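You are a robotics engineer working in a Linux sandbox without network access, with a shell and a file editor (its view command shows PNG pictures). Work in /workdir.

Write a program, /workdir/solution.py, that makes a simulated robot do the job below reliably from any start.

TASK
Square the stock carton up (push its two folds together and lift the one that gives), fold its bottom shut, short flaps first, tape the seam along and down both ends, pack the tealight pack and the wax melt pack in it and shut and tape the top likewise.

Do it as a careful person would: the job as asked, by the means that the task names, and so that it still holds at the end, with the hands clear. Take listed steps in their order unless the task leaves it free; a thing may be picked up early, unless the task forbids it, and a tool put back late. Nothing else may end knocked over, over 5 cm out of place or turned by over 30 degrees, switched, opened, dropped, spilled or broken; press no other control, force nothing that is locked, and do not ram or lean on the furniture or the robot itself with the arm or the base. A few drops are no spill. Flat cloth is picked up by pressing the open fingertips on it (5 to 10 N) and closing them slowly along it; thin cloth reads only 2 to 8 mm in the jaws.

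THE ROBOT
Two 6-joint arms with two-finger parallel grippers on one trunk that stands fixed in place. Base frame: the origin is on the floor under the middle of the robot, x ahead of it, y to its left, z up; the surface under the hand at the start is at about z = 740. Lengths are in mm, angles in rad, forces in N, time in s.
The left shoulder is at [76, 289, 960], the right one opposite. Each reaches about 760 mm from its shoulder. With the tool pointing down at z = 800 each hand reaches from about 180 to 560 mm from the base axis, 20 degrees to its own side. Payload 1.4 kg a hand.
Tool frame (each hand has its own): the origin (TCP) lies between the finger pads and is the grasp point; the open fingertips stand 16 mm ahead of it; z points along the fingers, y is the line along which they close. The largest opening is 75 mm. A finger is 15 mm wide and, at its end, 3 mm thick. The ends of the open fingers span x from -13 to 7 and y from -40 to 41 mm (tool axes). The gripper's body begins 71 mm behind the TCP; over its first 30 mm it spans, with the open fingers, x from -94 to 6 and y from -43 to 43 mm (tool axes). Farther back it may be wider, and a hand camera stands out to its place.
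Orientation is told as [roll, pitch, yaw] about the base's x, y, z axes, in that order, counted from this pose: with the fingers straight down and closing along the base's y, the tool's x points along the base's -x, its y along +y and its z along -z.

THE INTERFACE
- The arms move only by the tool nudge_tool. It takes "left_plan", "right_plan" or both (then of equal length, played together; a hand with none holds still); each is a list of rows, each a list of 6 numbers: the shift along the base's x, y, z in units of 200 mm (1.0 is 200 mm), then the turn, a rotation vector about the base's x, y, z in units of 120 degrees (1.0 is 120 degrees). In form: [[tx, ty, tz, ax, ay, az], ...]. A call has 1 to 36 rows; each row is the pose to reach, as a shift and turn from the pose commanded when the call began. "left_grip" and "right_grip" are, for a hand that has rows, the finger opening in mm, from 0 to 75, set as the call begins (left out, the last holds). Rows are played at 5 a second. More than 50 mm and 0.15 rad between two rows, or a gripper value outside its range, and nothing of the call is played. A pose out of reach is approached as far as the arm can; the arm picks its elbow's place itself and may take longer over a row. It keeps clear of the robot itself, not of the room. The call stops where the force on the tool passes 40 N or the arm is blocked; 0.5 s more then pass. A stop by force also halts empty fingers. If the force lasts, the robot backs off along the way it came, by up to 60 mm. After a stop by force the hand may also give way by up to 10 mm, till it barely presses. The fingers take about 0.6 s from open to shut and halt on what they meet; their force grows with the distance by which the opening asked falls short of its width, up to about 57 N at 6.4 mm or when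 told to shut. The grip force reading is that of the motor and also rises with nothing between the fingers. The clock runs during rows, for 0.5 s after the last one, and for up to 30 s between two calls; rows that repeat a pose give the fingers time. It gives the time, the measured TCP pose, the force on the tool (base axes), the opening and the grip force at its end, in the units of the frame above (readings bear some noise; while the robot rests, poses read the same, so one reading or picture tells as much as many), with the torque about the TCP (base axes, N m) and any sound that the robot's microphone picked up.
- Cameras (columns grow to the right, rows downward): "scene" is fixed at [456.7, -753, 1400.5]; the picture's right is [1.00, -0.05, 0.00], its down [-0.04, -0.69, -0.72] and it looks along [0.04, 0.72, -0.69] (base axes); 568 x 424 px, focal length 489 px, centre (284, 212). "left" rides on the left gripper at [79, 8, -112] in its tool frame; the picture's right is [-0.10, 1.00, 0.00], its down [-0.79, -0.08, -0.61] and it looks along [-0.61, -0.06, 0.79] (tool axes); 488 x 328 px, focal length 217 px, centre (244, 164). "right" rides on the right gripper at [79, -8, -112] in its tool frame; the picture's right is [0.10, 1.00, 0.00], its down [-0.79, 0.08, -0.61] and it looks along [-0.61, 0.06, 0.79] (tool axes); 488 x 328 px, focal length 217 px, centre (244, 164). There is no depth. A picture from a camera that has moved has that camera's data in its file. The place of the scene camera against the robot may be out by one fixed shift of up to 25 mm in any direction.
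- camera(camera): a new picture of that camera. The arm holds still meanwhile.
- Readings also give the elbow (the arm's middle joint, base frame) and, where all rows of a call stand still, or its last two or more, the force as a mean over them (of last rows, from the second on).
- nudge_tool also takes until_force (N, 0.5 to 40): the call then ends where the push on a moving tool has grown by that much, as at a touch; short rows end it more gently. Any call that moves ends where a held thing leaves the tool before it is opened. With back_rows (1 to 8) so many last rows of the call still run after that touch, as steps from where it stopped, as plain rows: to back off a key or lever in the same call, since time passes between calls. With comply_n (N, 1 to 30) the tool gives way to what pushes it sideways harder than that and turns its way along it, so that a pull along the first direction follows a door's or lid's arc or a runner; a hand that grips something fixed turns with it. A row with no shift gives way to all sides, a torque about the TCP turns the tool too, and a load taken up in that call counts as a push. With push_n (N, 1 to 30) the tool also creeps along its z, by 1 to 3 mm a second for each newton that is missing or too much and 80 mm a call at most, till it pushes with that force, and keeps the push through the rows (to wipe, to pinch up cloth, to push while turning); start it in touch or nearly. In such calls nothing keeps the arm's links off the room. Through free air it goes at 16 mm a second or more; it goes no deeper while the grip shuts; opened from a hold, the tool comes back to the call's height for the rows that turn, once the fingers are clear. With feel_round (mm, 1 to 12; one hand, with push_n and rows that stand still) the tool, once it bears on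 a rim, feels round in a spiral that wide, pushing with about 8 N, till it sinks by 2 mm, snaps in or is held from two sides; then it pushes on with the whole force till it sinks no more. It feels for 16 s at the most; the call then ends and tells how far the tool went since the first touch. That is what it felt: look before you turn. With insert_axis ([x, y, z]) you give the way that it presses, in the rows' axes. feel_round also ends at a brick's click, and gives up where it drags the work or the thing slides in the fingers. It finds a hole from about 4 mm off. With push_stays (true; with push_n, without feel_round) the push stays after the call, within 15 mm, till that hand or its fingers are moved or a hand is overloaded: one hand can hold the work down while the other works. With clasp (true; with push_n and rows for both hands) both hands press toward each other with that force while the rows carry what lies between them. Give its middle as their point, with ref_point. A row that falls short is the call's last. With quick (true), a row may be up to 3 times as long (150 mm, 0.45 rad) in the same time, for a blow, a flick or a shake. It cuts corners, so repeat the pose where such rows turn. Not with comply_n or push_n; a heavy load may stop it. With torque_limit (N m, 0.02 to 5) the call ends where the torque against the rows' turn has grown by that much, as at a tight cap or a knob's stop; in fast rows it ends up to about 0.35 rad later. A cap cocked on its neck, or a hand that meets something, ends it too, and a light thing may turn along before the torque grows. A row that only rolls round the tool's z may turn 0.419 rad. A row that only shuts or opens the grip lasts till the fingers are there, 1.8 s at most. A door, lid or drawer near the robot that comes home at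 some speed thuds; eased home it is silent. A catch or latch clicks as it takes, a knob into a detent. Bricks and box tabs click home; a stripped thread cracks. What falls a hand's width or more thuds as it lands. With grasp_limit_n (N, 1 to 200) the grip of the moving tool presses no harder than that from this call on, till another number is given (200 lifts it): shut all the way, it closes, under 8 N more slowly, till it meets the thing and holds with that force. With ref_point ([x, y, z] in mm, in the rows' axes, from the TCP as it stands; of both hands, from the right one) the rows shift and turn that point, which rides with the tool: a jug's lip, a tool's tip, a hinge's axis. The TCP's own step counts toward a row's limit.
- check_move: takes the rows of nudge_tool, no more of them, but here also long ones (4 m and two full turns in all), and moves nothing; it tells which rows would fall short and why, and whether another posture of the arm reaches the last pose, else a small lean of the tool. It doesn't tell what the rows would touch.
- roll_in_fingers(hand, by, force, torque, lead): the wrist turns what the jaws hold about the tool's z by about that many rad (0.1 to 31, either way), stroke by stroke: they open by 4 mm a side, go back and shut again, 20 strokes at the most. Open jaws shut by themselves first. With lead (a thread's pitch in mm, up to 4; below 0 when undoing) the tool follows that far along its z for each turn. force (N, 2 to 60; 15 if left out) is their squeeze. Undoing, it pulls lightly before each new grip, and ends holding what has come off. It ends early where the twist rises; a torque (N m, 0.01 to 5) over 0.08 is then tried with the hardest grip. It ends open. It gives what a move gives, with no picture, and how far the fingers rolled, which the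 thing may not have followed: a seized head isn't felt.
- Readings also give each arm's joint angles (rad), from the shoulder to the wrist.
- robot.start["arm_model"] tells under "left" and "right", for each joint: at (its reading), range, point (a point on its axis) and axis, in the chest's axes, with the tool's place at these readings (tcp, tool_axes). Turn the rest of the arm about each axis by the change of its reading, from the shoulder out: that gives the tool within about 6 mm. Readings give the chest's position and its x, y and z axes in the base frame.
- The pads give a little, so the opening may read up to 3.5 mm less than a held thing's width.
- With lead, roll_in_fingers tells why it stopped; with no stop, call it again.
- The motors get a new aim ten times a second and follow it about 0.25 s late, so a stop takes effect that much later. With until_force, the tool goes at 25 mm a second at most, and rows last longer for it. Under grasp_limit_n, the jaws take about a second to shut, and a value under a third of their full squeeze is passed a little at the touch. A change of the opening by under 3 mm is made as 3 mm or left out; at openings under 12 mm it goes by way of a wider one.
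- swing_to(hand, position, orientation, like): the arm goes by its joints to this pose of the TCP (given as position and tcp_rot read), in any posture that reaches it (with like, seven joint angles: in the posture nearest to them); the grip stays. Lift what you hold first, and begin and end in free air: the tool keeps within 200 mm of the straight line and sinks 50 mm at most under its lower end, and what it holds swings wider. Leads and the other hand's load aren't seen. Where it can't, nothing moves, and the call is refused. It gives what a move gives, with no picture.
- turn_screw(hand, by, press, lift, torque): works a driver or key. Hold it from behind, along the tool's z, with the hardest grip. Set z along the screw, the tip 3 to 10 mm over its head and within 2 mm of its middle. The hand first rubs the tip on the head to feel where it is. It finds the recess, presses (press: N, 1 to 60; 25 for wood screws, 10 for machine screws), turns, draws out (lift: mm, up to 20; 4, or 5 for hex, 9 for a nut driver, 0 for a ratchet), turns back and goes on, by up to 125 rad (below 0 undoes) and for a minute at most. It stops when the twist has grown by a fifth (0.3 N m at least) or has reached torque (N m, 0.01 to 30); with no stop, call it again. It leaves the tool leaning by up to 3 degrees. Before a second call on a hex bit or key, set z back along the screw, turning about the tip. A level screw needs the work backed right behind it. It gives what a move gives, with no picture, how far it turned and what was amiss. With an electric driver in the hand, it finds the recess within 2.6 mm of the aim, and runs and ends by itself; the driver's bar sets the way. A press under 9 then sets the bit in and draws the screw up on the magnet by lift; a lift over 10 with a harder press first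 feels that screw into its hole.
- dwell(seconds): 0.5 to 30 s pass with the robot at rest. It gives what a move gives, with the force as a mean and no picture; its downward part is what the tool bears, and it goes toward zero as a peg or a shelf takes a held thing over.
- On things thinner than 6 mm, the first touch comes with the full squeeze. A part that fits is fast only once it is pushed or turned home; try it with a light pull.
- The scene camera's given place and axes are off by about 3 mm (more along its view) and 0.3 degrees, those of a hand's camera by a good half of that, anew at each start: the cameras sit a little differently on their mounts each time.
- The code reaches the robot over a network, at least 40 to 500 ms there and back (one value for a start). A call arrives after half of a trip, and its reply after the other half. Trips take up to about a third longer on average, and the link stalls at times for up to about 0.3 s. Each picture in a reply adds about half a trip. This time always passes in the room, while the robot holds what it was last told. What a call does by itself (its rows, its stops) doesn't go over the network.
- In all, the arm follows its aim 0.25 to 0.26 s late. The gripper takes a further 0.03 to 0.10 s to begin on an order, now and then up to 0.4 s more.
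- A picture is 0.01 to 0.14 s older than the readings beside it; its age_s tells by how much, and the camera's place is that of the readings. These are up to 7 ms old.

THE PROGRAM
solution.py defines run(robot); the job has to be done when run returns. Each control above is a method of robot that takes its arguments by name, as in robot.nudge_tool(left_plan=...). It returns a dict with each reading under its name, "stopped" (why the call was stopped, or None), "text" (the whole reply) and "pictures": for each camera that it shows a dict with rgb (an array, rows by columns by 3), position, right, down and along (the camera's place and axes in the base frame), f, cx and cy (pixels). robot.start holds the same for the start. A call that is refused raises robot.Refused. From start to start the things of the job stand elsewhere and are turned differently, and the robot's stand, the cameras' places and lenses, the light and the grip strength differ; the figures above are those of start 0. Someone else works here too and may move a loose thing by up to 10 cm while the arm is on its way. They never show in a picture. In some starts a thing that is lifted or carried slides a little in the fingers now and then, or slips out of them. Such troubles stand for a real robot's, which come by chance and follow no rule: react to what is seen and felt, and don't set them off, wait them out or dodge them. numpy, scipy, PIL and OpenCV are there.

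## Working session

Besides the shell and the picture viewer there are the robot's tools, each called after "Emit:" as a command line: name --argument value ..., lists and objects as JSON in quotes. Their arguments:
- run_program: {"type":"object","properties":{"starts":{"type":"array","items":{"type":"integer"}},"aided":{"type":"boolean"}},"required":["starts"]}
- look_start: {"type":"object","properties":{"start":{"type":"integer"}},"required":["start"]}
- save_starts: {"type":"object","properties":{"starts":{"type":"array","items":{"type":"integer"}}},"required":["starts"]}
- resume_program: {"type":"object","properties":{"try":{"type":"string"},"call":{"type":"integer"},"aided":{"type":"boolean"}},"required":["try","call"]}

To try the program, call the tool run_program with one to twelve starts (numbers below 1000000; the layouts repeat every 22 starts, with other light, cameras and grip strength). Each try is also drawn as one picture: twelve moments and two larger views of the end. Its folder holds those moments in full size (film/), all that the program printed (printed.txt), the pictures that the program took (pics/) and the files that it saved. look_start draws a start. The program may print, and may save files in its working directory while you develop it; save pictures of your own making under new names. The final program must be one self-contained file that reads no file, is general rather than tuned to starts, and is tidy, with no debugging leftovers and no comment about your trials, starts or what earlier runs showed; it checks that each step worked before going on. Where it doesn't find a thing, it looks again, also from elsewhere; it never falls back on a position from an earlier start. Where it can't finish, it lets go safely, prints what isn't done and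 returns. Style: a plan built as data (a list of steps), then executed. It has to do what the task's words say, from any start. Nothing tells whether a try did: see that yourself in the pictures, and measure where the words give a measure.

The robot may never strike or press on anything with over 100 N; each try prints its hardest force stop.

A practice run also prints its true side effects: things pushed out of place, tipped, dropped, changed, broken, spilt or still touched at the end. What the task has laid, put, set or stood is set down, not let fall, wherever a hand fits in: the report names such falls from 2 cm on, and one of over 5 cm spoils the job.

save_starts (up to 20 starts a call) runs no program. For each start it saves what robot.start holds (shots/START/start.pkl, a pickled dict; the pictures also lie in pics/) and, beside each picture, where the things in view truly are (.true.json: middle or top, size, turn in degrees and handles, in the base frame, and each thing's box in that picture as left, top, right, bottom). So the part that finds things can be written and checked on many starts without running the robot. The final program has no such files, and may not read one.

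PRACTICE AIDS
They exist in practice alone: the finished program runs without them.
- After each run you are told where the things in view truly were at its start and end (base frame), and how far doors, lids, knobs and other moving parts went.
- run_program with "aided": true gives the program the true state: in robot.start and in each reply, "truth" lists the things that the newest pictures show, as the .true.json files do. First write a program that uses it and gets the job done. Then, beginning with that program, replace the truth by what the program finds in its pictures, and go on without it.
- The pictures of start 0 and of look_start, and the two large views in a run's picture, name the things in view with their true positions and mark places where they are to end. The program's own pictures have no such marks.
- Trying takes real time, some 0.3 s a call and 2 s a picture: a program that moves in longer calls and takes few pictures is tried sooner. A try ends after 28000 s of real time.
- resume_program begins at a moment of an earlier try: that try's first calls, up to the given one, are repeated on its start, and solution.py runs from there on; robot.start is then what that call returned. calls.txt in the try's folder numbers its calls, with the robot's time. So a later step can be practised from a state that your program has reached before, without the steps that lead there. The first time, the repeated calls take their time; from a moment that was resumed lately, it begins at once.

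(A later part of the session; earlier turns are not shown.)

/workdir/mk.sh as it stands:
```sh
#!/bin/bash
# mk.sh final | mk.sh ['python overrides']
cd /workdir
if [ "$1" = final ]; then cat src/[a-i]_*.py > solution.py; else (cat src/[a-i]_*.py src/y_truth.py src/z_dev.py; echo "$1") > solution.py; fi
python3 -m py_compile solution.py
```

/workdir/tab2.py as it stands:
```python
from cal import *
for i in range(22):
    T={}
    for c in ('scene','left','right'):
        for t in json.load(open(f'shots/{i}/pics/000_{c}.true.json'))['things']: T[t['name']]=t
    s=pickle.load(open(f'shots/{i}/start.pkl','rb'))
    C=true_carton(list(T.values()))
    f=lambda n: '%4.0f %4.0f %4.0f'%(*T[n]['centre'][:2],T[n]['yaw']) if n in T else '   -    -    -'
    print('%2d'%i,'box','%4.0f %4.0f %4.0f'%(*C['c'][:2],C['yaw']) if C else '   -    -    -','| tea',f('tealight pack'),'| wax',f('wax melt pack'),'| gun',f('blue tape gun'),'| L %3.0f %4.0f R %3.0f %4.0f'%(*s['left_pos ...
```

```bash
cd /workdir && cat src/g_carton.py src/h_tape.py src/i_plan.py
```

```text
    # ------------------------------------------------------------ squaring up and turning

    def slide_flat(self):
        """Slides the flat carton under two fingertips until it lies straight before the robot."""
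        for _ in range(6):
            self.see_carton()
            centre, yaw, goal = level(self.carton.centre) + TABLE * Z, wrap(self.carton.yaw), FLAT_PLACE.copy()
            if abs(yaw) < 5 and norm(centre - goal) < 22:
                return
            turn = -np.clip(yaw, -50, 50)
            if abs(yaw) > 50:
                goal[0] = min(goal[0], self.edge + 245)
            lead = np.clip(0.4 * (goal - centre)[1], 0, 60) * (abs(yaw) < 45) * self.carton.along

            def tip(hand, share, height, force=0.0):
                offset = rot(Z, turn * share) @ (lead + rot(Z, -turn / 2) @ (100 * SIDE[hand] * Y))
                return pressing(hand, centre + (goal - centre) * share + offset + height * Z, force)

            self.arms.travel(each(tip, 0, 80), grip=0)
            self.confirm_carton()
            self.arms.go(each(lambda hand: [tip(hand, 0, 25), tip(hand, 0, 9, 7)]), step=15, hold=1)
            self.arms.go(each(lambda hand: [tip(hand, share, 9, 7) for share in np.linspace(0.2, 1.05, 5)]), step=15, hold=1)
            self.arms.go(each(lambda hand: [tip(hand, 1, 25), tip(hand, 1, 130)]))
            self.carton = self.carton.changed(place=goal, yaw=yaw + turn)
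        raise Trouble("the carton doesn't slide into place")

    def square_up(self):
        """Pushes the two folds together, lifts the right one, and bends it past square so that it stays."""
        if self.carton.skew > 70:
            self.slide_flat()
        arms, carton = self.arms, self.carton
        right, away, start = -carton.along, carton.away, 90 - carton.skew
        fixed = level(carton.centre) - (HALF_LONG + HALF_WIDE * sin(carton.skew)) * right + TABLE * Z
        stop = tool(1.1 * right + 0.1 * away - Z, -away)

        def fold(angle):
            return fixed + (222 + 160 * cos(angle)) * right + 160 * sin(angle) * Z

        def lifter(point, angle):
            overhang = np.interp(angle, (0, 45, 90, 135), (0, 0.32, 0.32, 0))
            return tip_at(point, tool(overhang * right + 0.4 * away - Z, -away))

        def squeezing(stages):
            lines = [(angle, force * unit(fold(angle) - fixed)) for angle, force in stages]
            return {LEFT: [pushing(LEFT, tip_at(fixed, stop), level(push) - 2 * Z) for _, push in lines],
                    RIGHT: [pushing(RIGHT, lifter(fold(angle) - 4 * Z, angle), -push) for angle, push in lines]}

        first = start * (start > 20)
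        arms.travel({LEFT: tip_at(fixed - 25 * right + 100 * Z, stop), RIGHT: lifter(fold(first) + 20 * right + 100 * Z, 0)},
                    grip=0)
        self.confirm_carton()
        arms.go({LEFT: tip_at(fixed - 15 * right - 2 * Z, stop), RIGHT: lifter(fold(first) + 18 * right - 2 * Z, 0)}, step=15)
        if not first:
            for stages in ([(0, 5), (0, 12)], [(6, 18), (12, 27)]):
                arms.go(squeezing(stages), step=10, hold=1)
        stages = [(25, 16), (40, 11), (60, 8), (80, 7), (100, 7), (115, 8), (128, 9), (138, 10)]
        arms.go(squeezing([(angle, force) for angle, force in stages if angle > first]), step=10, hold=5)
        paths = squeezing([(120, 4), (100, 0)])
        paths[LEFT][1:] = [tip_at(fixed - out * right + up * Z, stop) for out, up in ((30, 10), (70, 40), (70, 120))]
        paths[RIGHT] += [lifter(fold(80) + 25 * right + 5 * Z, 0), lifter(fold(80) + 70 * right - 40 * away + 40 * Z, 0)]
        arms.go(paths, step=15)
        self.see_carton(*[carton.changed(place=fixed + (HALF_LONG + HALF_WIDE * sin(skew)) * right, skew=skew)
                          for skew in (2, 45, FLAT)])
        require(abs(self.carton.skew) < 12, "the carton is not square")

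    def stand_up(self, x, y):
        """Pinches both short flaps of the lying carton and rolls it till it stands with them on top."""
        arms, carton = self.arms, self.carton
        if carton.standing:
            return
        foot = TOP_WALL if carton.lower == SHUT else FLAP_REACH
        goal = vec(max(x, self.edge + 98), y, 0)
        start = level(carton.centre) + max(5, min(570, self.edge + 325) - carton.centre[0]) * carton.away

        def pinch(hand, roll, dip, reach, height=0.0, lift=0.0, centre=start):
            turn = rot(Z, -carton.yaw * roll / 90) @ rot(carton.along, roll)
            middle = centre + (goal - centre) * roll / 90 + (TABLE + SIDE_WALL * cos(roll) + foot * sin(roll) + height) * Z
            p = middle + turn @ (SIDE[hand] * (HALF_LONG + CARD_THICK / 2) * carton.along - reach * carton.away - 5 * Z)
            return pushing(hand, (p, turn @ tool(carton.away * cos(dip) - Z * sin(dip), -Z)), lift * Z)

        def shut(*hands):
            arms.grip(hands, 0)
            require(all(arms.opening(hand) > 1 for hand in hands), "a flap is not in the fingers")

        here, lift = level(carton.centre), 1.0
        arms.travel(each(pinch, 0, 50, 165, 130, centre=here), grip=50)
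        self.confirm_carton()
        arms.travel(each(pinch, 0, 30, 156, 15, centre=here))
        arms.go(each(lambda hand: [pinch(hand, 0, 26, 132, centre=here), pinch(hand, 0, 17, 124)]), step=10, hold=1)
        shut(*HANDS)
        arms.go(each(lambda hand: [pinch(hand, roll, 17, 126, 8, lift) for roll in (0, 10, 20, 30, 45)]), step=15, hold=1)
        for hand in HANDS:
            arms.grip([hand], 16)
            arms.go({hand: [pinch(hand, 45, -5, 122, 5), pinch(hand, 45, -28, 106, 4)]}, turn=0.08, hold=1, brushing=True)
            shut(hand)
        arms.go(each(lambda hand: [pinch(hand, roll, -28, 106, 12, lift) for roll in (50, 60, 70, 80, 90)]), step=15, hold=1)
        arms.go(each(pinch, 90, -28, 106, -2), step=8, hold=1)
        arms.grip(HANDS, 40)
        arms.go(each(lambda hand: [pinch(hand, 90, -28, 150), pinch(hand, 90, -35, 180)]), brushing=True)
        self.see_carton(carton.changed(place=goal, yaw=0, standing=True), carton)
        require(self.carton.standing, "the carton doesn't stand")

    def clasp(self, middle, yaw):
        """Sets a fingertip on each end wall, to both sides of a point."""
        self.arms.travel(each(clasping, middle + 110 * Z, yaw, gap=50, outward=28), grip=0)
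        self.confirm_carton()
        self.arms.go(each(lambda hand: [clasping(hand, middle, yaw, gap=gap) for gap in (22, 5)]))
        self.arms.go(each(clasping, middle, yaw, CLASP), step=10)

    def turn_to(self, x, y, yaw):
        """Slides and turns the standing carton between two fingertips."""
        for _ in range(3):
            carton = self.carton
            goal = vec(max(x, self.edge + 92), y, carton.centre[2])
            if abs(carton.yaw - yaw) < 6 and norm(carton.centre - goal) < 25:
                return

            def tips(hand, share, force=0.0, gap=0.0):
                middle = carton.centre + (goal - carton.centre) * share + 10 * Z
                return clasping(hand, middle, carton.yaw + (yaw - carton.yaw) * share, force, gap)

            self.clasp(carton.centre + 10 * Z, carton.yaw)
            self.arms.go(each(lambda hand: [tips(hand, share, CLASP) for share in np.linspace(0.125, 1.03, 8)]),
                         step=12, turn=0.07, hold=1)
            self.arms.go(each(lambda hand: [tips(hand, 1), tips(hand, 1, gap=22)]), step=12)
            self.arms.go(each(clasping, goal + 110 * Z - 40 * rot(Z, yaw) @ X, yaw, gap=50, outward=32))
            self.see_carton(carton.changed(place=goal, yaw=yaw))
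        require(abs(self.carton.yaw - yaw) < 10, "the carton doesn't turn")

    def lay_down(self):
        """Rolls the carton away over its far edge, clasped near its taped end, till its open end faces the robot."""
        carton = self.carton
        if not carton.standing:
            return
        hold = vec(-SIDE_WALL - 58, 0, FLAP_REACH + 10)
        first, last = level(carton.centre) + SIDE_WALL * carton.away, vec(530 - FLAP_REACH, -60, 0)

        def tips(hand, roll, force=CLASP, gap=0.0, height=0.0):
            yaw = carton.yaw * (1 - roll / 90)
            pivot = first + (last - first) * roll / 90 + (TABLE + height + np.interp(roll, (0, 35, 90), (0, 5, -2))) * Z
            middle = pivot + rot(Z, yaw) @ rot(Y, roll) @ hold
            return clasping(hand, middle, yaw, force, gap, 22 + roll / 7, 0.5 * (force > 0))

        self.clasp(first + TABLE * Z + rot(Z, carton.yaw) @ hold, carton.yaw)
        self.arms.go(each(lambda hand: [tips(hand, roll) for roll in range(10, 91, 10)]), step=10, hold=2)
        self.arms.go(each(lambda hand: [tips(hand, 90, 0), tips(hand, 90, 0, 25), tips(hand, 90, 0, 50, 80)]), step=15)
        self.see_carton(carton.changed(last + FLAP_REACH * X, 0, flaps=OPEN, standing=False, lower=SHUT), carton)
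        require(not self.carton.standing, "the carton doesn't lie down")

    # ------------------------------------------------------------ flaps

    def bend_short_flaps(self, hands, angles):
        """Pinches the upright short flaps and bends them about their creases."""
        carton = self.carton

        def pinch(hand, angle, above=0.0):
            hinge = carton.centre + SIDE[hand] * HALF_LONG * carton.along + SHORT_HINGE * Z
            p = hinge + SIDE[hand] * CARD_THICK / 2 * carton.along + (68 + above) * Z
            R = leaning(hand, carton.along, 0, 35 if angles[0] > 0 else 25)
            return swung((p, R), hinge, rot(carton.away, SIDE[hand] * angle))

        self.arms.go({hand: pinch(hand, 0) for hand in hands}, step=15, hold=1)
        self.arms.grip(hands, 0)
        require(all(self.arms.opening(hand) > 1 for hand in hands), "a flap is not in the fingers")
        self.arms.go({hand: [pinch(hand, angle) for angle in angles] for hand in hands}, brushing=True)
        self.arms.grip(hands, 40)
        self.arms.go({hand: pinch(hand, angles[-1] * 0.7, 42) for hand in hands}, brushing=True)

    def above_short_flap(self, hand):
        point = self.carton.centre + SIDE[hand] * HALF_LONG * self.carton.along + (FLAP_REACH + 45) * Z
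        return point, leaning(hand, self.carton.along, 0, 32)

    def crease(self, hands, start, end):
        """Folds short flaps in and squeezes them toward their walls, far enough to spring back to about level."""
        def flaps(angles, force, opening=75):
            return {hand: [at_short_flap(hand, self.carton, a, min(force, 1 + (a - start) / 4.5), opening=opening)
                           for a in angles] for hand in hands}

        self.arms.go(flaps([*np.linspace(start, 55, 5), 70, 85, 100, 115], 5.5), step=12, hold=1)
        for angle, force, opening in [(130, 3, 55), (150, 2, 35), (165, 1, 20)] if end > 140 else [(end, 5, 55)]:
            self.arms.go(flaps([angle], force, opening), step=8, hold=2, grip=opening, brushing=True)

    def leave_short_flaps(self, hands):
        def path(hand):
            return [at_short_flap(hand, self.carton, 90), at_short_flap(hand, self.carton, 60, gap=15),
                    at_short_flap(hand, self.carton, 0, gap=20, radius=100)]

        self.arms.go({hand: at_short_flap(hand, self.carton, 122) for hand in hands}, step=10, grip=75, brushing=True)
        self.arms.go({hand: path(hand) for hand in hands}, brushing=True)

    def fold_bottom_short_flaps(self):
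        """The open tube shears at a touch, so the first flap is bent in by a pinch, and then wedges it."""
        arms, carton = self.arms, self.carton

        def backstop(gap):
            point = on_flap(carton, carton.along, 0, -20, gap)[0]
            return tip_at(point, leaning(LEFT, carton.along, 50, 25))

        arms.travel({LEFT: at_short_flap(LEFT, carton, 0, gap=50, opening=0, radius=105, inward=25),
                     RIGHT: self.above_short_flap(RIGHT)}, grip={LEFT: 0, RIGHT: 45})
        self.confirm_carton()
        arms.go({LEFT: [backstop(40), backstop(6)]})
        if carton.flaps[1] < 20:
            self.bend_short_flaps([RIGHT], (15, 30, 44))
        arms.go({RIGHT: at_short_flap(RIGHT, carton, 10, gap=20, radius=110)})
        arms.go({RIGHT: at_short_flap(RIGHT, carton, 15, gap=15)}, grip=75, hold=1)
        self.crease([RIGHT], 18, 165)
        arms.go({LEFT: [backstop(40), at_short_flap(LEFT, carton, 0, gap=20)]}, grip=75)
        self.crease([LEFT], 0, 165)
        for hand in (RIGHT, LEFT):
            self.leave_short_flaps([hand])
        self.see_carton(carton.changed(flaps=(90, 90, *carton.flaps[2:])))
        require(min(self.carton.flaps[:2]) > 70, "the short flaps are not folded in")

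    def fold_top_short_flaps(self):
        carton = self.carton
        self.arms.travel(each(at_short_flap, carton, -15, gap=25, radius=115), grip=75)
        self.confirm_carton()
        self.arms.go(each(at_short_flap, carton, -15, gap=20))
        self.crease(HANDS, -10, 135)
        self.leave_short_flaps(HANDS)
        self.see_carton(carton.changed(flaps=(75, 75, *carton.flaps[2:])))
        require(min(self.carton.flaps[:2]) > 55, "the short flaps are not folded in")

    def fold_long_flaps(self):
        """Both at once, so that their pushes cancel."""
        arms, carton = self.arms, self.carton
        arms.travel(each(at_long_flap, carton, 0, gap=22, radius=110, outward=28), grip=0)
        self.confirm_carton()
        arms.go(each(at_long_flap, carton, 0, gap=22, radius=66, outward=22))
        stages = [(angle, np.interp(angle, (0, 20, 75, 90), (1, 6, 7, 10))) for angle in range(0, 91, 15)]
        arms.go(each(lambda hand: [at_long_flap(hand, carton, *stage) for stage in stages]), step=12, hold=2)
        arms.go(each(lambda hand: [at_long_flap(hand, carton, 70, gap=10, radius=50),
                                   at_long_flap(hand, carton, 45, gap=35, radius=70),
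                                   at_long_flap(hand, carton, 30, gap=45, radius=100, outward=28)]))
        self.see_carton(carton.changed(flaps=(90, 90, 47, 47)))
        require(min(self.carton.flaps[2:]) > 30, "the long flaps are not folded in")

    # ------------------------------------------------------------ packing

    def spread_short_flaps(self):
        self.arms.travel(each(self.above_short_flap), grip=45)
        self.confirm_carton()
        self.bend_short_flaps(HANDS, (-12, -24, -35, -18))
        self.see_carton(self.carton.changed(flaps=(-12, -12, 0, 0)))

    def put_in(self, name, aside):
        """Sets a pack on the carton's floor, along it and this far beyond its middle."""
        arms, pack = self.arms, self.packs[name]
        grip_height = pack.size[2] - 5
        arms.travel({RIGHT: resting(RIGHT)})
        point, axis, lean = self.take_pack(pack, TABLE + grip_height)
        require(lean < 15, f"the {pack.name} is not held upright")
        carton, floor = self.carton, TABLE + 2 * CARD_THICK

        def carrying(height, aside=0.0, along=3.0, extra=0.0, weight=2.0):
            p = level(carton.centre) + aside * carton.away + along * carton.along + (floor + grip_height + height) * Z
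            pose = swung(holding_pack(p, carton.along, lean - 5 + extra), p, rot(carton.along, -aside / 5))
            return pushing(LEFT, pose, weight * Z)

        arms.travel({LEFT: [carrying(185, along=230, extra=15), carrying(185, along=20, extra=14)]}, step=30)
        self.confirm_carton(LEFT)
        arms.go({LEFT: [carrying(120), carrying(50), carrying(45, aside)]}, step=15)
        arms.go({LEFT: carrying(0, aside, weight=0)}, step=10, hold=1)
        arms.grip([LEFT], pack.size[1] + 12)
        self.set_down = None
        pack.values, pack.floor = vec(*(carton.centre + aside * carton.away)[:2], heading(carton.along)), floor
        arms.go({LEFT: [carrying(50, aside, weight=0), carrying(60, weight=0), carrying(120, weight=0),
                        carrying(175, along=20, extra=14, weight=0)]}, step=20, brushing=True)
        require(pack.find(arms.look(LEFT)), f"the {pack.name} is not in the carton")
        self.see_carton()

    # ------------------------------------------------------------ taping

    def draw_tape(self):
        """Rolls one strip up the right end, along the seam and down the left end, and cuts it there.

        The left hand keeps the flaps down and the carton in its place.
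        """
        arms, carton = self.arms, self.carton
        axes = np.column_stack([carton.along, carton.away, Z])
        origin, trim = carton.top.copy(), np.zeros(3)
        wall, deck, leg = END_WALL + ROLLER_RADIUS, ROLLER_RADIUS, -54
        in_air, on_top, on_wall = vec(1, 1, 1), vec(1, 1, 0), vec(0, 1, 1)

        def aim(along, height, lean, push=0.0, press=0.0):
            gun = gun_standing(origin + axes @ (vec(along, 0, height) + trim), carton.along, lean)
            return bearing_gun(gun, 0, axes @ vec(push, 0, -press))

        def roll(free, *stops, step=10, left=None):
            """Takes the roller through the stops and trims what it then lacks in the free directions."""
            arms.go({RIGHT: [aim(*stop) for stop in stops], **({LEFT: left} if left else {})}, step=step, turn=0.08)
            p, R = gun_in_hand(arms.pose(RIGHT))
            at = axes.T @ (p + R @ ROLLER - origin)
            trim[:] += 0.8 * np.clip(vec(stops[-1][0], 0, stops[-1][1]) - at, -12, 12) * free
            return at

        def along_top(*places):
            for along in places:
                roll(on_top, (along, deck, np.interp(along, (-100, 100), (0, 53)), 0, 7))

        arms.travel({LEFT: over_seam(carton, 70, 100)}, grip=75)
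        self.confirm_carton(LEFT)
        arms.go({LEFT: [over_seam(carton, 70, 45), over_seam(carton, 70, 20, 8)]}, step=15)
        arms.go({LEFT: over_seam(carton, 70, 0, HOLD_DOWN)}, step=8, hold=2, grip=45, brushing=True)
        require(arms.tip(LEFT)[2] < origin[2] + 14, "the flaps don't go down")

        arms.travel({RIGHT: aim(-170, 60, -5)}, step=25, turn=0.1)
        roll(in_air, (-95, 45, -5), step=25)
        roll(in_air, (-95, 25, -5))
        origin[2] += np.clip(roll(on_top, (-95, deck, -5, 0, 1.8))[2] - deck, -10, 10)
        roll(in_air, (-95, 25, -5), (-145, 25, -5), (-145, leg, -8), step=20)
        arms.heard = ""
        at = roll(on_wall, (-wall, leg, -8), (-wall, leg, -8, 5.5),
                  left=[arms.aim[LEFT], over_seam(carton, 70, 0, HOLD_DOWN, -3.5)])
        origin += np.clip(at[0] + wall - 1.5, -10, 10) * carton.along
        for height in (-30, -8):
            roll(on_wall, (-wall, height, -8, 5.5))
        roll(on_top, (-wall, -5, -8, 1), (-123, 8, -8, 0.5), (-116, 14, -5), (-108, 13, -3),
             left=over_seam(carton, 70, 0, HOLD_DOWN))
        along_top(-106, -80, -50, -15)

        arms.go({LEFT: [over_seam(carton, 70, 0, 3), over_seam(carton, 75, 30)]}, step=15, brushing=True)
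        arms.go({LEFT: [beside_seam(carton, 60, 50, aside=80), beside_seam(carton, 25, 25)]}, grip=0)
        arms.go({LEFT: beside_seam(carton, 25, 0, 3)}, step=10, hold=1)
        arms.go({LEFT: beside_seam(carton, 25, 0, HOLD_DOWN)}, step=10)
        along_top(25, 65, 85, 102)
        roll(on_wall, (104, deck, 54, 0, 1), (116, 14, 55), (126, 8, 56), (128, -4, 56))
        roll(on_wall, (wall, -8, 56, -5), left=beside_seam(carton, 25, 0, HOLD_DOWN, 2.5))
        for height in (-30, leg):
            roll(on_wall, (wall, height, 56, -5))
        for lean in range(46, 20, -8):
            roll(on_wall, (wall, leg, lean, -4))
            if "snap" in arms.heard:
                break
        roll(0, (wall + 8, leg, lean), (155, leg, lean), (175, -20, lean), (175, 45, lean),
             left=beside_seam(carton, 25, 0, HOLD_DOWN), step=15)
        arms.go({LEFT: [beside_seam(carton, 25, 0, 2), beside_seam(carton, 25, 40), beside_seam(carton, 60, 90, aside=130)]},
                step=15)

    def seal(self, x, y, yaw):
        """Tapes the carton, turned so that both arms reach along its seam, and looks the strip over."""
        self.ready_gun()
        self.turn_to(x, y, yaw)
        self.take_gun(0)
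        lay_gun, high = self.set_down, vec(560, -230, self.carton.top[2] + 85)

        def carry_back():
            self.arms.travel({RIGHT: [raised(self.arms.aim[RIGHT], 40), bearing_gun(gun_standing(high, rot(Z, 27) @ Y, -5))]},
                             step=25, turn=0.1)
            lay_gun()

        self.set_down = carry_back
        self.draw_tape()
        carry_back()
        self.see_carton(self.carton.changed(flaps=SHUT))
        self.turn_to(x, y, 0)
        cover = tape_cover(self.see_carton(), self.carton)
        require(min(cover) > 0.7 and min(self.carton.flaps) > 75, "the tape doesn't hold the seam and both ends")

    # ------------------------------------------------------------ leaving off

    def back_off(self):
        """Sets down what is held, lets go of the carton and draws the hands back."""
        arms = self.arms
        set_down, self.set_down = self.set_down, None
        holding = [hand for hand in HANDS if set_down and arms.opening(hand) > 12 and arms.squeeze(hand) > 8]
        for hand in set(HANDS) - set(holding):
            p, R = arms.pose(hand)
            arms.go({hand: (p, R)}, grip=min(75, arms.opening(hand) + 15), hold=2, brushing=True, grasp_limit_n=200)
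            arms.go({hand: [within_reach(hand, (p - 50 * R[:, 2] + up * Z, R)) for up in (10, 70)]}, step=20, brushing=True)
        if holding:
            set_down()

    def clear_hands(self):
        self.arms.travel(each(resting))


PLAN = [
    ("find the things", Job.survey),
    ("set the packs aside", Job.set_packs_aside),
    ("slide the flat carton into place", Job.slide_flat),
    ("lay the tape gun ready", Job.ready_gun),
    ("square the carton up", Job.square_up),
    ("stand it bottom up", Job.stand_up, 460, -60),
    ("fold the bottom's short flaps", Job.fold_bottom_short_flaps),
    ("fold the bottom's long flaps", Job.fold_long_flaps),
    ("tape the bottom", Job.seal, 475, -75, 56),
    ("lay the carton on its side", Job.lay_down),
    ("stand it on its bottom", Job.stand_up, 450, 85),
    ("spread the top's short flaps", Job.spread_short_flaps),
    ("pack the tealight pack", Job.put_in, "tealight", 28),
    ("pack the wax melt pack", Job.put_in, "wax melt", -32),
    ("fold the top's short flaps", Job.fold_top_short_flaps),
    ("fold the top's long flaps", Job.fold_long_flaps),
    ("tape the top", Job.seal, 485, -25, 53),
    ("put the tape gun back", Job.return_gun),
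]
ATTEMPTS = 3


def attempt(step, job, *arguments):
    """Runs a step; gives what went wrong, or None."""
    try:
        step(job, *arguments)
    except (Trouble, job.arms.robot.Refused) as trouble:
        return str(trouble)
    return None


def run(robot):
    job = Job(robot)
    for index, (name, step, *arguments) in enumerate(PLAN):
        for _ in range(ATTEMPTS):
            trouble = attempt(step, job, *arguments)
            if trouble is None:
                break
            print(f"Could not {name}: {trouble}")
            attempt(Job.back_off, job)
            if job.carton is not None:
                attempt(Job.see_carton, job)
        else:
            print("Not done:", "; ".join(entry[0] for entry in PLAN[index:]))
            attempt(Job.return_gun, job)
            break
    attempt(Job.clear_hands, job)
```

```bash
cd /workdir && cat src/c_things.py src/y_truth.py src/z_dev.py last.sh
```

```text
# ---------------------------------------------------------------- the things

GROUND = (PALE, FLOOR)
CARD_THICK, FLAP = 3.5, 80.0
HALF_LONG, HALF_WIDE = 110.0, 80.0     # inside
SHORT_HINGE, LONG_HINGE = 47.0, 51.0   # from the carton's middle
OPEN, SHUT = (0, 0, 0, 0), (90, 90, 90, 90)
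FLAT = 88.0                            # the skew of the flat carton


def carton_parts(skew, upper, lower):
    """Walls and flaps with x along the carton, y across it and z toward the upper flaps.

    Flap angles count inward from open, in the order +x, -x, +y, -y.
    """
    wide, out, t = vec(sin(skew), cos(skew), 0), vec(cos(skew), -sin(skew), 0), CARD_THICK / 2
    walls = [(s * HALF_LONG * X, s * out, HALF_WIDE * wide, SHORT_HINGE) for s in (1, -1)]
    walls += [(s * HALF_WIDE * wide, s * Y, HALF_LONG * X, LONG_HINGE) for s in (1, -1)]
    parts = []
    for (inner, outward, along, hinge), *angles in zip(walls, upper, lower):
        parts.append(block(inner + t * outward, along, t * outward, hinge * Z))
        for end, angle in zip((Z, -Z), angles):
            a, b = cos(angle) * end - sin(angle) * outward, sin(angle) * end + cos(angle) * outward
            parts.append(block(inner + hinge * end + FLAP / 2 * a + t * b, 0.985 * along, FLAP / 2 * a, t * b))
    return parts


class Carton:
    """The carton on the table, standing or lying with its upper flaps toward the robot.

    At yaw 0 it runs from right to left; its upper flaps then come as left, right, near, far.
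    """

    def __init__(self, values, standing, lower):
        self.values, self.standing, self.lower = np.array(values, float), standing, lower
        self.yaw, self.skew, self.flaps = self.values[2], self.values[3], self.values[4:]
        self.along = rot(Z, self.yaw) @ Y
        self.away = np.cross(self.along, Z)
        up = Z if standing else -self.away
        axes = np.column_stack([self.along, np.cross(up, self.along), up])
        parts = np.array(carton_parts(self.skew, self.flaps, lower)) @ axes.T
        base = parts if standing else parts[::3]
        self.centre = vec(*self.values[:2], TABLE - base[..., 2].min())
        self.parts = list(parts + self.centre)
        self.top = self.centre + (LONG_HINGE + CARD_THICK) * Z

    def model(self, values):
        return [((CARD, ORANGE), GROUND, Carton(values, self.standing, self.lower).parts)]

    def changed(self, place=None, yaw=None, skew=None, flaps=None, standing=None, lower=None):
        """The carton as it should be after a step."""
        def pick(new, old):
            return old if new is None else new
        values = np.r_[pick(place, self.centre)[:2], pick(yaw, self.yaw), pick(skew, self.skew), pick(flaps, self.flaps)]
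        return Carton(values, pick(standing, self.standing), pick(lower, self.lower))


def read_flaps(views, carton):
    """The upper flaps' angles that best fill the carton's outline; flaps that don't show keep theirs."""
    evidence = [view.evidence((CARD, ORANGE), GROUND) for view in views]
    flaps = carton.flaps.copy()

    def score(index, angle):
        parts = carton.changed(flaps=np.where(np.arange(4) == index, angle, flaps)).parts
        return sum(image[view.outline(parts) > 0].sum() for view, image in zip(views, evidence))

    for index in (2, 3, 0, 1):
        flaps[index] = max([flaps[index], *range(-15, 91, 15)],
                           key=lambda angle: score(index, angle) - 6 * abs(angle - carton.flaps[index]))
    return flaps


def find_carton(views, expected):
    """The carton as the views show it, and how well it agrees with them."""
    spread = vec(30, 30, 15, 1 if expected.skew > 80 else 8, *[8 if expected.standing else 1] * 4)
    values, agreement = locate(views, expected.model, expected.values, spread)
    if expected.standing:
        values[4:] = read_flaps(views, Carton(values, True, expected.lower))
        values, agreement = fit(views, expected.model, values, spread, reaches=(12, 8, 4, 4))
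    return Carton(values, expected.standing, expected.lower), agreement


def slot_darkness(views, carton):
    """How dark the flat carton is where the slots of its upper layer lie if it is the way round that it is given."""
    spots = np.array([[carton.centre + (30 + a) * carton.along + f * carton.away + 4 * Z for a in np.arange(-8, 9.0)]
                      for f in (-115, -100, -85, -70, 70, 85, 100, 115)])
    dips = []
    for view in views:
        pixels = view.project(spots)
        light, classes = view.sample(view.light, pixels, cv2.INTER_LINEAR), view.sample(view.classes, pixels)
        dips += [1 - row.min() / row.max() for row, kinds in zip(light, classes) if kinds[0] == kinds[-1] == CARD]
    return np.mean(dips or [0])


def find_table_edge(views):
    """How far ahead of the robot the table's near edge lies."""
    xs = np.arange(170, 520, 4.0)
    spots = np.array([[(x, y, TABLE) for y in np.arange(-450, 450, 10.0)] for x in xs])
    classes = np.hstack([view.sample(view.classes, view.project(spots)) for view in views])
    balance = (classes == FLOOR).sum(1) - (classes == PALE).sum(1).astype(float)
    return xs[np.argmax(np.cumsum(balance))]


def tape_on(views, spots, sideways, facing):
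    """Which of these spots, on a face of the carton, are warmer in colour than the card to both sides of them."""
    samples = spots[:, None] + sideways * vec(-52, -9, 9, 52)[:, None]
    taped = np.zeros(len(spots), bool)
    for view in views:
        if unit(view.centre - spots.mean(0)) @ facing > 0.15:
            warmth = view.sample(view.warmth, view.project(samples))
            taped |= warmth[:, 1:3].min(1) > warmth[:, ::3].max(1) + 0.2
    return taped


def tape_cover(views, carton):
    """The taped share of the seam and of the stretch down each end."""
    seam = carton.top + np.linspace(-100, 100, 21)[:, None] * carton.along
    shares = [tape_on(views, seam, carton.away, Z).mean()]
    for side in (1, -1):
        end = carton.top + side * (HALF_LONG + CARD_THICK) * carton.along - np.linspace(12, 40, 8)[:, None] * Z
        shares.append(tape_on(views, end, carton.away, side * carton.along).mean())
    return shares


class Pack:
    """A pack by its colour and size, lying at values = (x, y, heading of its length)."""

    def __init__(self, name, colour, size):
        self.name, self.colour, self.size = name, colour, vec(*size)
        self.values, self.floor = [None] * 3, TABLE

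    @property
    def centre(self):
        return vec(*self.values[:2], self.floor + self.size[2] / 2)

    @property
    def axis(self):
        return rot(Z, self.values[2]) @ X

    def model(self, values):
        body = block(vec(*values[:2], self.floor + self.size[2] / 2), *(rot(Z, values[2]) * self.size / 2).T)
        return [((self.colour,), (PALE, FLOOR, CARD), [body])]

    def find(self, views):
        values, agreement = locate(views, self.model, self.values, vec(30, 30, 30), pitch=15)
        if agreement > 0.55:
            self.values = values
        return agreement > 0.55

    def distance(self, point):
        """How far a point lies from the pack, seen from above."""
        offset = point - self.centre
        beyond = abs(vec(offset @ self.axis, offset @ np.cross(Z, self.axis))) - self.size[:2] / 2
        return norm(np.maximum(beyond, 0))


# The tape gun lies on its side: x runs from the handle to the roller, z across the tape.
GUN_MIDDLE, GUN_WEIGHT, HANDLE_WIDTH = TABLE + 29, 3.9, 20.0
ROLLER, ROLLER_RADIUS = vec(141.5, -50.5, 0), 12.0
GUN_GRIP, GUN_MASS = vec(-55, -17, -7), vec(15, -17, -7)
RING = np.array([(cos(a), sin(a), 0) for a in range(0, 360, 18)])
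ROLL = np.vstack([vec(37, 9.5, z) + 53 * RING for z in (-26, 24.5)])
CORE = vec(37, 9.5, 24) + 37 * RING
HANDLE = block(vec(-87, -17.5, 0), 65 * X, 9.5 * Y, 15 * Z)


def gun_lying(values):
    return vec(*values[:2], GUN_MIDDLE), rot(Z, values[2])


def gun_model(values):
    p, R = gun_lying(values)
    return [((BLUE,), GROUND, [HANDLE @ R.T + p]), ((BLUE,), (ORANGE, CARD), [CORE @ R.T + p]),
            ((ORANGE, CARD), GROUND, [ROLL @ R.T + p])]

def true_carton(things):
    T={t['name'].replace('stock carton ',''):t for t in things}
    al=[T[n]['now'] for n in('left wall','right wall') if n in T]+[180-T[n]['now'] for n in('back wall',) if n in T]
    a=al[0] if al else 88; up=[T.get(f'{k} top flap',{}).get('now') for k in('right','left','front','back')]; lo=[T.get(f'{k} bottom flap',{}).get('now') for k in('right','left','front','back')]
    parts=carton_parts(a-90,[x or 0 for x in up],[x or 0 for x in lo]); P=[];Q=[]
    for i,k in enumerate(('right','left','front','back')):
        for j,nm in enumerate(('stock carton' if k=='front' else k+' wall',k+' top flap',k+' bottom flap')):
            if nm in T: P.append(parts[3*i+j].mean(0));Q.append(T[nm]['centre'])
    if len(P)<3: return None
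    P=np.array(P);Q=np.array(Q,float)
    if np.linalg.svd(P-P.mean(0))[1][1]<30: return None
    R=Rotation.align_vectors(Q-Q.mean(0),P-P.mean(0))[0].as_matrix(); c=Q.mean(0)-R@P.mean(0)
    return dict(c=c,R=R,a=a,up=up,lo=lo,parts=[p@R.T+c for p in parts],err=np.abs(P@R.T+c-Q).max(),yaw=wrap(heading(R[:,0])+90))


# ================= dev harness
import pickle, sys, time, re, builtins, traceback, os
np.set_printoptions(precision=1,suppress=True,linewidth=200)
_out=open('out.txt','w'); _log=[]; _states={}; _calls=[0]; _truth={}; _job=[None]; _rows=[]
def say(*a): _out.write(' '.join(str(x) for x in a)+'\n'); _out.flush()
def print(*a): say('PRINT',*a); builtins.print(*a)
def I(v): return '('+','.join('%.0f'%x for x in v)+')'
def where():
    f=sys._getframe(2)
    while f and (f.f_code.co_name in('go','travel','grip','settle','watch','roll','shut','_go','look','_look','along_top','<listcomp>')): f=f.f_back
    return f'{f.f_code.co_name}:{f.f_lineno}'
class Counted:
    def __init__(s,r): s.r=r; s.start=r.start; s.Refused=r.Refused
    def __getattr__(s,k):
        def call(**a):
            _calls[0]+=1; r=getattr(s.r,k)(**a)
            if k=='camera': s.pic=r
            return r
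        return call
_go0=Arms.go
def _go(s,paths,*a,**k):
    w=where()
    for h,p in paths.items():
        m=min(inverse(h,x)[1] for x in (p if isinstance(p,list) else [p]))
        if m<0: say('  !! reach',w,h,'%.2f'%m,[np.round(inverse(h,x)[0],2).tolist() for x in (p if isinstance(p,list) else [p]) if inverse(h,x)[1]==m][:1])
    s.where=w
    try: return _go0(s,paths,*a,**k)
    finally:
        o=f"{w} c{_calls[0]} t{s.reply['time_s']:.0f}"
        for h in paths: o+=f" |{h[0].upper()}{I(s.pose(h)[0])} e{I(s.pose(h)[0]-s.aim[h][0])} F{I(s.reply[h+'_force'])} w{s.opening(h):.1f}/{s.squeeze(h):.0f}"
        say('  .',o,' '.join(l[:170] for l in s.reply['text'].split('\n') if not re.match(r'(left_|right_|time_s|chest|left joints|right joints|stops so far)',l)))
Arms.go=_go
_look0=Arms.look
def _look(s,*hands):
    out=[]; w=where(); _truth.clear()
    for h in hands:
        out+=_look0(s,h); r=s.robot.pic
        for t in r.get('truth') or []: _truth[t['name']]=t
        p=dict(r['pictures'][h]); p['rgb']=cv2.imencode('.png',np.asarray(p['rgb'],np.uint8))[1]
        _log.append(dict(cam=h,where=w,call=_calls[0],pic=p,read=s.reading(h),w=s.opening(h),cal=s.calibration[h].copy(),truth=r.get('truth')))
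    return out
if not os.environ.get('DRY'): Arms.look=_look
def truth_line():
    C=true_carton(list(_truth.values())) if _truth else None
    if C is None: return ''
    f=lambda v:'/'.join('-' if x is None else '%.0f'%x for x in v)
    return f"TRUE {I(C['c'])} yaw {C['yaw']:.0f} up {I(100*C['R'][:,2])} a {C['a']:.0f} top {f(C['up'])} bot {f(C['lo'])}"
_fc0=find_carton
def find_carton(views,expected):
    c,q=_fc0(views,expected)
    say(f" carton #{len(_log)-1} {sys._getframe(1).f_code.co_name[:4]} q{q:.2f} {I(c.centre)} yaw {c.yaw:.0f} skew {c.skew:.0f} {I(c.flaps)}",truth_line()); return c,q
_pf0=Pack.find
def _pf(s,views):
    v,q=locate(views,s.model,s.values,vec(30,30,30),pitch=15); ok=_pf0(s,views); t=_truth.get(s.name)
    say(f" {s.name} #{len(_log)-1} q{q:.2f} {I(v)}",t and f"TRUE {I(t['centre'])} {t['yaw']} tilt {t['tilt']}"); return ok
if not os.environ.get('DRY'): Pack.find=_pf
_fg0=Job.find_gun
def _fg(s,views):
    v,q=locate(views,gun_model,[None]*3 if s.gun is None else s.gun,vec(30,30,15),360,15); t=_truth.get('blue tape gun')
    say(f" gun #{len(_log)-1} q{q:.2f} {I(v)}",t and f"TRUE {I(t['centre'])} {t['yaw']} tilt {t['tilt']}"); return _fg0(s,views)
if not os.environ.get('DRY'): Job.find_gun=_fg
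_tc0=tape_cover
def tape_cover(views,carton):
    r=_tc0(views,carton); say(' tape',np.round(r,2).tolist(),[(n,{k:v for k,v in t.items() if k not in('name','box')}) for n,t in _truth.items() if 'tape' in n and 'gun' not in n]); return [1,1,1] if TRUST_TAPE else r
def dump(j):
    a=j.arms; c=j.carton
    return pickle.dumps(dict(arms={k:getattr(a,k) for k in('calibration','slack','sent','aim','adrift')},reply={k:v for k,v in a.reply.items() if k not in('pictures','truth')},job={k:getattr(j,k) for k in('gun','gun_home','edge')},
        packs={n:dict(p.__dict__) for n,p in j.packs.items()},carton=c and (c.values,c.standing,c.lower),calls=_calls[0]))
def load(j,b):
    d=pickle.loads(b); j.arms.__dict__.update(d['arms']); j.__dict__.update(d['job']); j.carton=Carton(*d['carton']); j.arms.reply=d['reply']; _calls[0]=d['calls']
    for n,p in j.packs.items(): p.__dict__.update(d['packs'][n])
def save(): pickle.dump(_log,open('log.pkl','wb')); pickle.dump(_states,open('states.pkl','wb'))
def wrapped(i,name,step):
    def f(job,*a):
        if RESUME and _job[0] is None: load(job,pickle.load(open(f'/workdir/runs/{RESUME[0]}/states.pkl','rb'))[RESUME[1]])
        _job[0]=job; _states.setdefault(i,dump(job)); save()
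        say(f"== {i} {name} call {_calls[0]} t{job.arms.reply['time_s']:.0f} real {time.time()-_t0:.0f} cpu {time.process_time():.0f}")
        step(job,*a)
        if i==0:
            say(' cal',job.arms.calibration,'edge',job.edge); T={t['name']:t for e in _log for t in e['truth'] or []}
            if T:
                C=true_carton(list(T.values())); say(' err carton',I(job.carton.centre-C['c']),'%.1f'%wrap(job.carton.yaw-C['yaw']),*[(I(v[:2]-vec(*T[n]['centre'][:2])),round(float(wrap(v[2]-T[n]['yaw'],180)),1)) for n,v in [(p.name,p.values) for p in job.packs.values()]+[('blue tape gun',job.gun)] if n in T])
    return f
_run0=run; _t0=time.time()
def run(robot):
    steps=[(n,wrapped(i,n,s),*a) for i,(n,s,*a) in enumerate(PLAN)]
    PLAN[:]=steps[RESUME[1] if RESUME else 0:LAST+1]
    try: _run0(Counted(robot))
    except Exception: say(traceback.format_exc()); raise
    finally:
        if _job[0]: _states.setdefault(LAST+1,dump(_job[0]))
        save(); say('== end call',_calls[0],'real %.0f'%(time.time()-_t0))
RESUME=None; LAST=99; TRUST_TAPE=True
#!/bin/bash
# last.sh START [v] : log of the newest run of that start (v: with moves)
d=$(ls -d /workdir/runs/*_start${1:-*} | sort | tail -1); echo $d
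if [ "$2" = v ]; then cat $d/out.txt; else grep -E -v '^  \. .*w[0-9.]+/[0-9]+ (heard: (rip|, )*)?$' $d/out.txt; fi | cut -c1-230
```

```bash
cd /workdir && cat src/b_see.py; python3 tab2.py; nproc; ls
```

```text
# ---------------------------------------------------------------- seeing

HIDDEN, DARK, PALE, FLOOR, CARD, ORANGE, YELLOW, TEAL, BLUE = range(9)
CORNERS = np.array(list(itertools.product((-1, 1), repeat=3)), float)
FINGER = [(5, 16, 3), (-7, 16, 3), (-92, -65, 26), (-92, -78, 26), (7, -78, 26)]  # x, z, thickness
CALIBRATION_SPREAD = np.tile([0.7, 0.5, 0.6, 1.5, 2.0, 2.5, 2.0, 2.0, 2.0], 2)   # joints, then the camera's mount
GOOD_FIT = 0.7


def block(centre, a, b, c):
    """Corners of a block with these half edges."""
    return centre + CORNERS @ np.array([a, b, c])


def chroma(rgb):
    """Log ratios red to green and green to blue, and the brightness, all against the table's white."""
    image = cv2.GaussianBlur(rgb, (0, 0), 0.8) + 4
    red, green, blue = np.log(image).transpose(2, 0, 1)
    a, b, light = red - green, green - blue, image[..., 1]
    white = (abs(a - 0.04) < 0.07) & (abs(b - 0.06) < 0.08) & (light > 0.6 * np.percentile(light, 98))
    if white.sum() < 1000:
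        return a - 0.04, b - 0.06, light / 200
    return a - np.median(a[white]), b - np.median(b[white]), light / np.percentile(light[white], 70)


def colour_classes(a, b, light):
    classes = np.full(a.shape, DARK, np.uint8)
    classes[(abs(a) < 0.15) & (abs(b) < 0.17) & (light > 0.42)] = PALE
    classes[(a > 0.2) & (b < 0.8 * a)] = FLOOR
    classes[(a > 0.08) & (b > 0.15) & (b >= 0.8 * a)] = CARD
    classes[(a > 0.33) & (b > 0.55)] = ORANGE
    classes[(a > 0.05) & (b > 0.6) & (b > 2.7 * a)] = YELLOW
    classes[(a < -0.25) & (abs(b) < 0.17)] = TEAL
    classes[(a < -0.15) & (b < -0.17)] = BLUE
    return classes


class View:
    """A hand camera's picture, sorted into colour classes, and where it was taken from."""

    def __init__(self, hand, picture, read_pose, opening, calibration):
        self.hand, self.rgb = hand, np.asarray(picture["rgb"], np.float32)
        self.focal, self.middle = picture["f"], vec(picture["cx"], picture["cy"]) - 0.5
        self.joints = inverse(hand, read_pose)[0]
        self.mount = read_pose[1].T @ (vec(*picture["position"]) - read_pose[0])
        self.mount_axes = read_pose[1].T @ np.column_stack([picture["right"], picture["down"], picture["along"]])
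        self.place(calibration)
        a, b, self.light = chroma(self.rgb)
        self.warmth, self.classes = a + b, colour_classes(a, b, self.light)
        own = [np.array([(x, s * (opening / 2 + k * t), z) for x, z, t in FINGER for k in (0, 1)]) for s in (-1, 1)]
        own.append(block(vec(-44, 0, -86), 50 * X, 43 * Y, 15 * Z))
        fingers = cv2.dilate(self.outline([part @ self.pose[1].T + self.pose[0] for part in own]), np.ones((5, 5)))
        self.classes[(fingers > 0) & (self.classes <= PALE)] = HIDDEN

    def place(self, calibration):
        """Sets the camera's place from the arm's joint offsets (degrees) and the shift of its mount."""
        self.pose, points, axes = chain(self.hand, self.joints + np.radians(calibration[:6]))
        p, R = self.pose
        self.centre, self.axes, self.wrist = p + R @ (self.mount + calibration[6:]), R @ self.mount_axes, points[-1]
        levers = np.block([[axes.T, np.zeros((3, 3))], [np.radians(np.cross(axes, self.wrist - points)).T, R]])
        self.levers = np.hstack([levers * (self.hand == hand) for hand in HANDS])

    def project(self, points, error=None):
        """Pixels of points; error is the camera's turn about the wrist (degrees) and its shift."""
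        if error is not None:
            points = (points - self.wrist - error[3:]) @ spin(np.radians(error[:3])) + self.wrist
        local = (points - self.centre) @ self.axes
        return self.middle + self.focal * local[..., :2] / np.maximum(local[..., 2:], 5)

    def outline(self, parts, error=None):
        mask = np.zeros(self.rgb.shape[:2], np.uint8)
        for part in parts:
            hull = cv2.convexHull(np.round(self.project(part, error) * 8).astype(np.int32))
            cv2.fillConvexPoly(mask, hull, 1, shift=3)
        return mask

    @staticmethod
    def sample(image, pixels, how=cv2.INTER_NEAREST):
        return cv2.remap(image, pixels.astype(np.float32), None, how, borderValue=0)

    def evidence(self, own, ground):
        """1 where a pixel has a thing's colour, -1 where it has that of the ground, else 0."""
        return np.isin(self.classes, own).astype(np.float32) - np.isin(self.classes, ground)

    def match_edges(self, own, ground, parts, error, reach):
        """Pairs points on the outline of convex parts with the nearest edge between their colours and the ground.

        Gives the points (as two corners and a share), their normals, the edges' pixels and how many points show.
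        """
        corners = self.project(np.vstack(parts), error)
        pairs, share, start = [], [], 0
        for part in parts:
            hull = start + cv2.convexHull(corners[start:start + len(part)].astype(np.float32), returnPoints=False)[:, 0]
            for pair in zip(hull, np.roll(hull, -1)):
                n = min(round(norm(corners[pair[1]] - corners[pair[0]]) / 5), 80)
                pairs += [pair] * n
                share += [(k + 0.5) / n for k in range(n)]
            start += len(part)
        pairs, share = np.array(pairs or [(0, 1)]), np.array(share or [0.5])[:, None]
        sides = corners[pairs[:, 1]] - corners[pairs[:, 0]]
        points = corners[pairs[:, 0]] + share * sides
        normals = sides[:, ::-1] * vec(1, -1) / (np.linalg.norm(sides, axis=1, keepdims=True) + 1e-9)

        def across(image, middles, steps, how=cv2.INTER_NEAREST):
            return self.sample(image, middles[:, None] + normals[:, None] * steps[:, None], how)

        outer = ~across(self.outline(parts, error), points, vec(2, 4)).any(1)
        shows = outer & (across(self.classes, points, vec(-3, 3)) > DARK).all(1)
        classes = across(self.classes, points, np.arange(-reach - 4, reach + 5))
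        inside, outside, n = np.isin(classes, own), np.isin(classes, ground), 2 * reach + 1
        score = sum(inside[:, k:k + n] * 1.0 + outside[:, 8 - k:8 - k + n] for k in range(4))
        best = np.argmax(score - 1.5 * abs(np.arange(n) - reach) / reach, 1)
        found = outer & (score[np.arange(len(best)), best] >= 6)
        rough = points + normals * (best - reach)[:, None]
        profile = across(self.rgb, rough, np.arange(-3, 4), cv2.INTER_LINEAR)
        contrast = profile[:, :1] - profile[:, -1:]
        mix = ((profile - profile[:, -1:]) * contrast).sum(2) / ((contrast ** 2).sum(2) + 1)
        edges = rough + normals * (np.clip(mix, 0, 1).sum(1, keepdims=True) - 3.5)
        return pairs[found], share[found], normals[found], edges[found], (shows | found).sum()


def fit(views, model, guess, spread, calibrate=False, reaches=(24, 16, 10, 6, 4, 4)):
    """Fits model(values) -> [(own colours, ground colours, convex parts)] to the outlines in the views.

    Gives the values, followed by corrections to the arms' calibration if asked for,
    and the share of the outline that agrees with the pictures.
    """
    n = len(guess)
    spread = np.r_[spread, CALIBRATION_SPREAD if calibrate else []]
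    m = len(spread)
    spread = np.r_[spread, np.tile(np.repeat([0.5, 1.5], 3), len(views))]
    prior = np.r_[guess, np.zeros(len(spread) - n)]

    def error(x, k):
        return x[m + 6 * k:m + 6 * k + 6] + (views[k].levers @ x[n:m] if calibrate else 0)

    def misfit(x):
        corners = [np.vstack(group[2]) for group in model(x[:n])]
        out = []
        for k, index, (pairs, share, normals, edges, _) in matches:
            ends = views[k].project(corners[index], error(x, k))[pairs]
            out.append(((ends[:, 0] * (1 - share) + ends[:, 1] * share - edges) * normals).sum(1))
        return np.concatenate(out)

    x = prior
    for reach in reaches:
        matches = [(k, index, view.match_edges(*group, error(x, k), reach))
                   for k, view in enumerate(views) for index, group in enumerate(model(x[:n]))]
        r = misfit(x)
        slopes = np.column_stack([(misfit(x + 0.01 * change) - r) / 0.01 for change in np.diag(spread)])
        step, scale = np.zeros(len(x)), reach / 4
        for _ in range(6):
            weighted = slopes.T / (1 + ((r + slopes @ step) / scale) ** 2) / (2 * scale) ** 2
            step = -np.linalg.solve(weighted @ slopes + np.eye(len(x)), weighted @ r + (x - prior) / spread)
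        x = x + step * spread
    return x[:m], (abs(misfit(x)) < 2).sum() / max(sum(match[2][-1] for match in matches), 15)


def search(views, model, rest, period, pitch):
    """The few likeliest values [x, y, yaw, *rest] of a model, anywhere on the table."""
    places = np.array([(x, y, 0) for x in np.arange(220, 860, pitch) for y in np.arange(-780, 560, pitch)], float)
    images = [[view.evidence(*group[:2]) for view in views] for group in model(np.r_[0, 0, 0, rest])]
    best = []
    for yaw in np.arange(-period / 2, period / 2, 15):
        score = np.zeros(len(places))
        for (_, _, parts), evidence in zip(model(np.r_[0, 0, yaw, rest]), images):
            points = np.vstack([0.75 * part + 0.25 * part.mean(0) for part in parts])
            points = places[:, None] + points[::1 + 2 * (len(points) > 40)]
            score += sum(view.sample(image, view.project(points)).mean(1) for view, image in zip(views, evidence))
        best.append((score.max(), np.r_[places[score.argmax(), :2], yaw, rest]))
    return [values for _, values in sorted(best, key=lambda entry: -entry[0])[:4]]


def locate(views, model, guess, spread, period=180, pitch=20, calibrate=False):
    """Fits a model near the guess (x is None: no guess), or wherever it fits best; gives values and agreement."""
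    fits = [] if guess[0] is None else [fit(views, model, guess, spread, calibrate)]
    if not fits or fits[0][1] < 0.8:
        fits += [fit(views, model, start, spread, calibrate) for start in search(views, model, guess[3:], period, pitch)]
    return max(fits, key=lambda result: result[1])
 0 box  498 -225    8 | tea  432  136 -108 | wax  639   92  118 | gun  502 -491   10 | L 320   89 R 351 -179 []
 1 box  473 -285    8 | tea  445   49  107 | wax  568   13  178 | gun  502 -591   10 | L 300  403 R 211 -509 []
 2 box  536 -194   31 | tea  393  104  -40 | wax  697  109 -178 | gun  502 -541   10 | L 280  440 R 355 -229 []
 3 box  424 -110   13 | tea  532  343  118 | wax  650   89  -68 | gun  502 -441   10 | L 303  552 R 314 -108 []
 4 box  505 -214    3 | tea  589  176 -163 | wax  741  151   85 | gun    -    -    - | L 274  449 R 251 -474 []
 5 box  530 -233    3 | tea  493  261   87 | wax  638   84  -38 | gun    -    -    - | L 318  108 R 357 -171 []
 6 box  503 -252   -9 | tea  497  168  -83 | wax  463   28 -127 | gun  552 -591   10 | L 286  428 R 235 -493 []
 7 box  505 -191  -11 | tea  391  160    0 | wax  543   82  -11 | gun  502 -541   10 | L 274  451 R 311 -539 []
 8 box  414 -263    7 | tea  505   80 -163 | wax  364   87  104 | gun  452 -541   10 | L 294  410 R 317 -234 []
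 9 box  473 -150    0 | tea  422  255   95 | wax  617  223 -167 | gun  502 -491   10 | L 311  542 R 274 -448 []
10 box  513 -279   12 | tea  418  133   67 | wax  519   56  108 | gun    -    -    - | L 294  415 R 338 -201 []
11 box  504 -231  -23 | tea  363  115   99 | wax  600   87  -24 | gun    -    -    - | L 317  110 R 341 -251 []
12 box  498  -48   -2 | tea  516  253  102 | wax  708  231 -140 | gun    -    -    - | L 368  264 R 324  -82 []
13 box  476 -220  -33 | tea  496   52  -30 | wax  493  261  -14 | gun    -    -    - | L 344  500 R 299 -146 []
14 box  502 -235  -17 | tea  582   51  149 | wax  739  185   57 | gun  552 -541   10 | L 280  440 R 243 -484 []
15 box  362 -246    5 | tea  408  130 -120 | wax  608  167  -15 | gun    -    -    - | L 288  430 R 293 -159 []
16 box  455 -123   13 | tea  560  274 -148 | wax  542  145  109 | gun    -    -    - | L 307  542 R 254 -103 []
17 box  418 -193  -27 | tea  345   75 -157 | wax  528  133  154 | gun  452 -591   10 | L 276  444 R 330 -216 []
18 box  485  -86  106 | tea  451  261 -166 | wax  483  146   62 | gun    -    -    - | L 271  455 R 306 -129 []
19 box  479 -308   21 | tea  506  135  -25 | wax  581    7 -163 | gun  502 -641   10 | L 300  399 R 209 -510 []
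20 box  525 -194   10 | tea  459  174  -77 | wax  617  169  140 | gun    -    -    - | L 270  453 R 351 -179 []
21 box  511 -294   12 | tea  457   21 -123 | wax  620  131  -55 | gun  502 -591   10 | L 295  410 R 348 -286 []
2
__pycache__
an.py
an2.py
bot.py
cal.py
cal2.py
clasp.py
coll.py
crop.py
dry.py
dry2.py
e1.py
e2.py
e3.py
e4.py
e5.py
fold.py
fr.py
gun.py
kin.py
last.sh
lib0.py
mk.sh
mont.py
pack.py
pics
runs
sh.py
shots
solution.py
sq.py
src
srch.py
srch2.py
srch3.py
srch4.py
start0
t1.py
tab.py
tab2.py
tape.py
v
```

```bash
cd /workdir && ./mk.sh "ATTEMPTS=1;LAST=17;RESUME=('051_start9',8);TRUST_TAPE=True" && ls runs | tail -3
```

```text
051_start4
051_start9
052_start4
```

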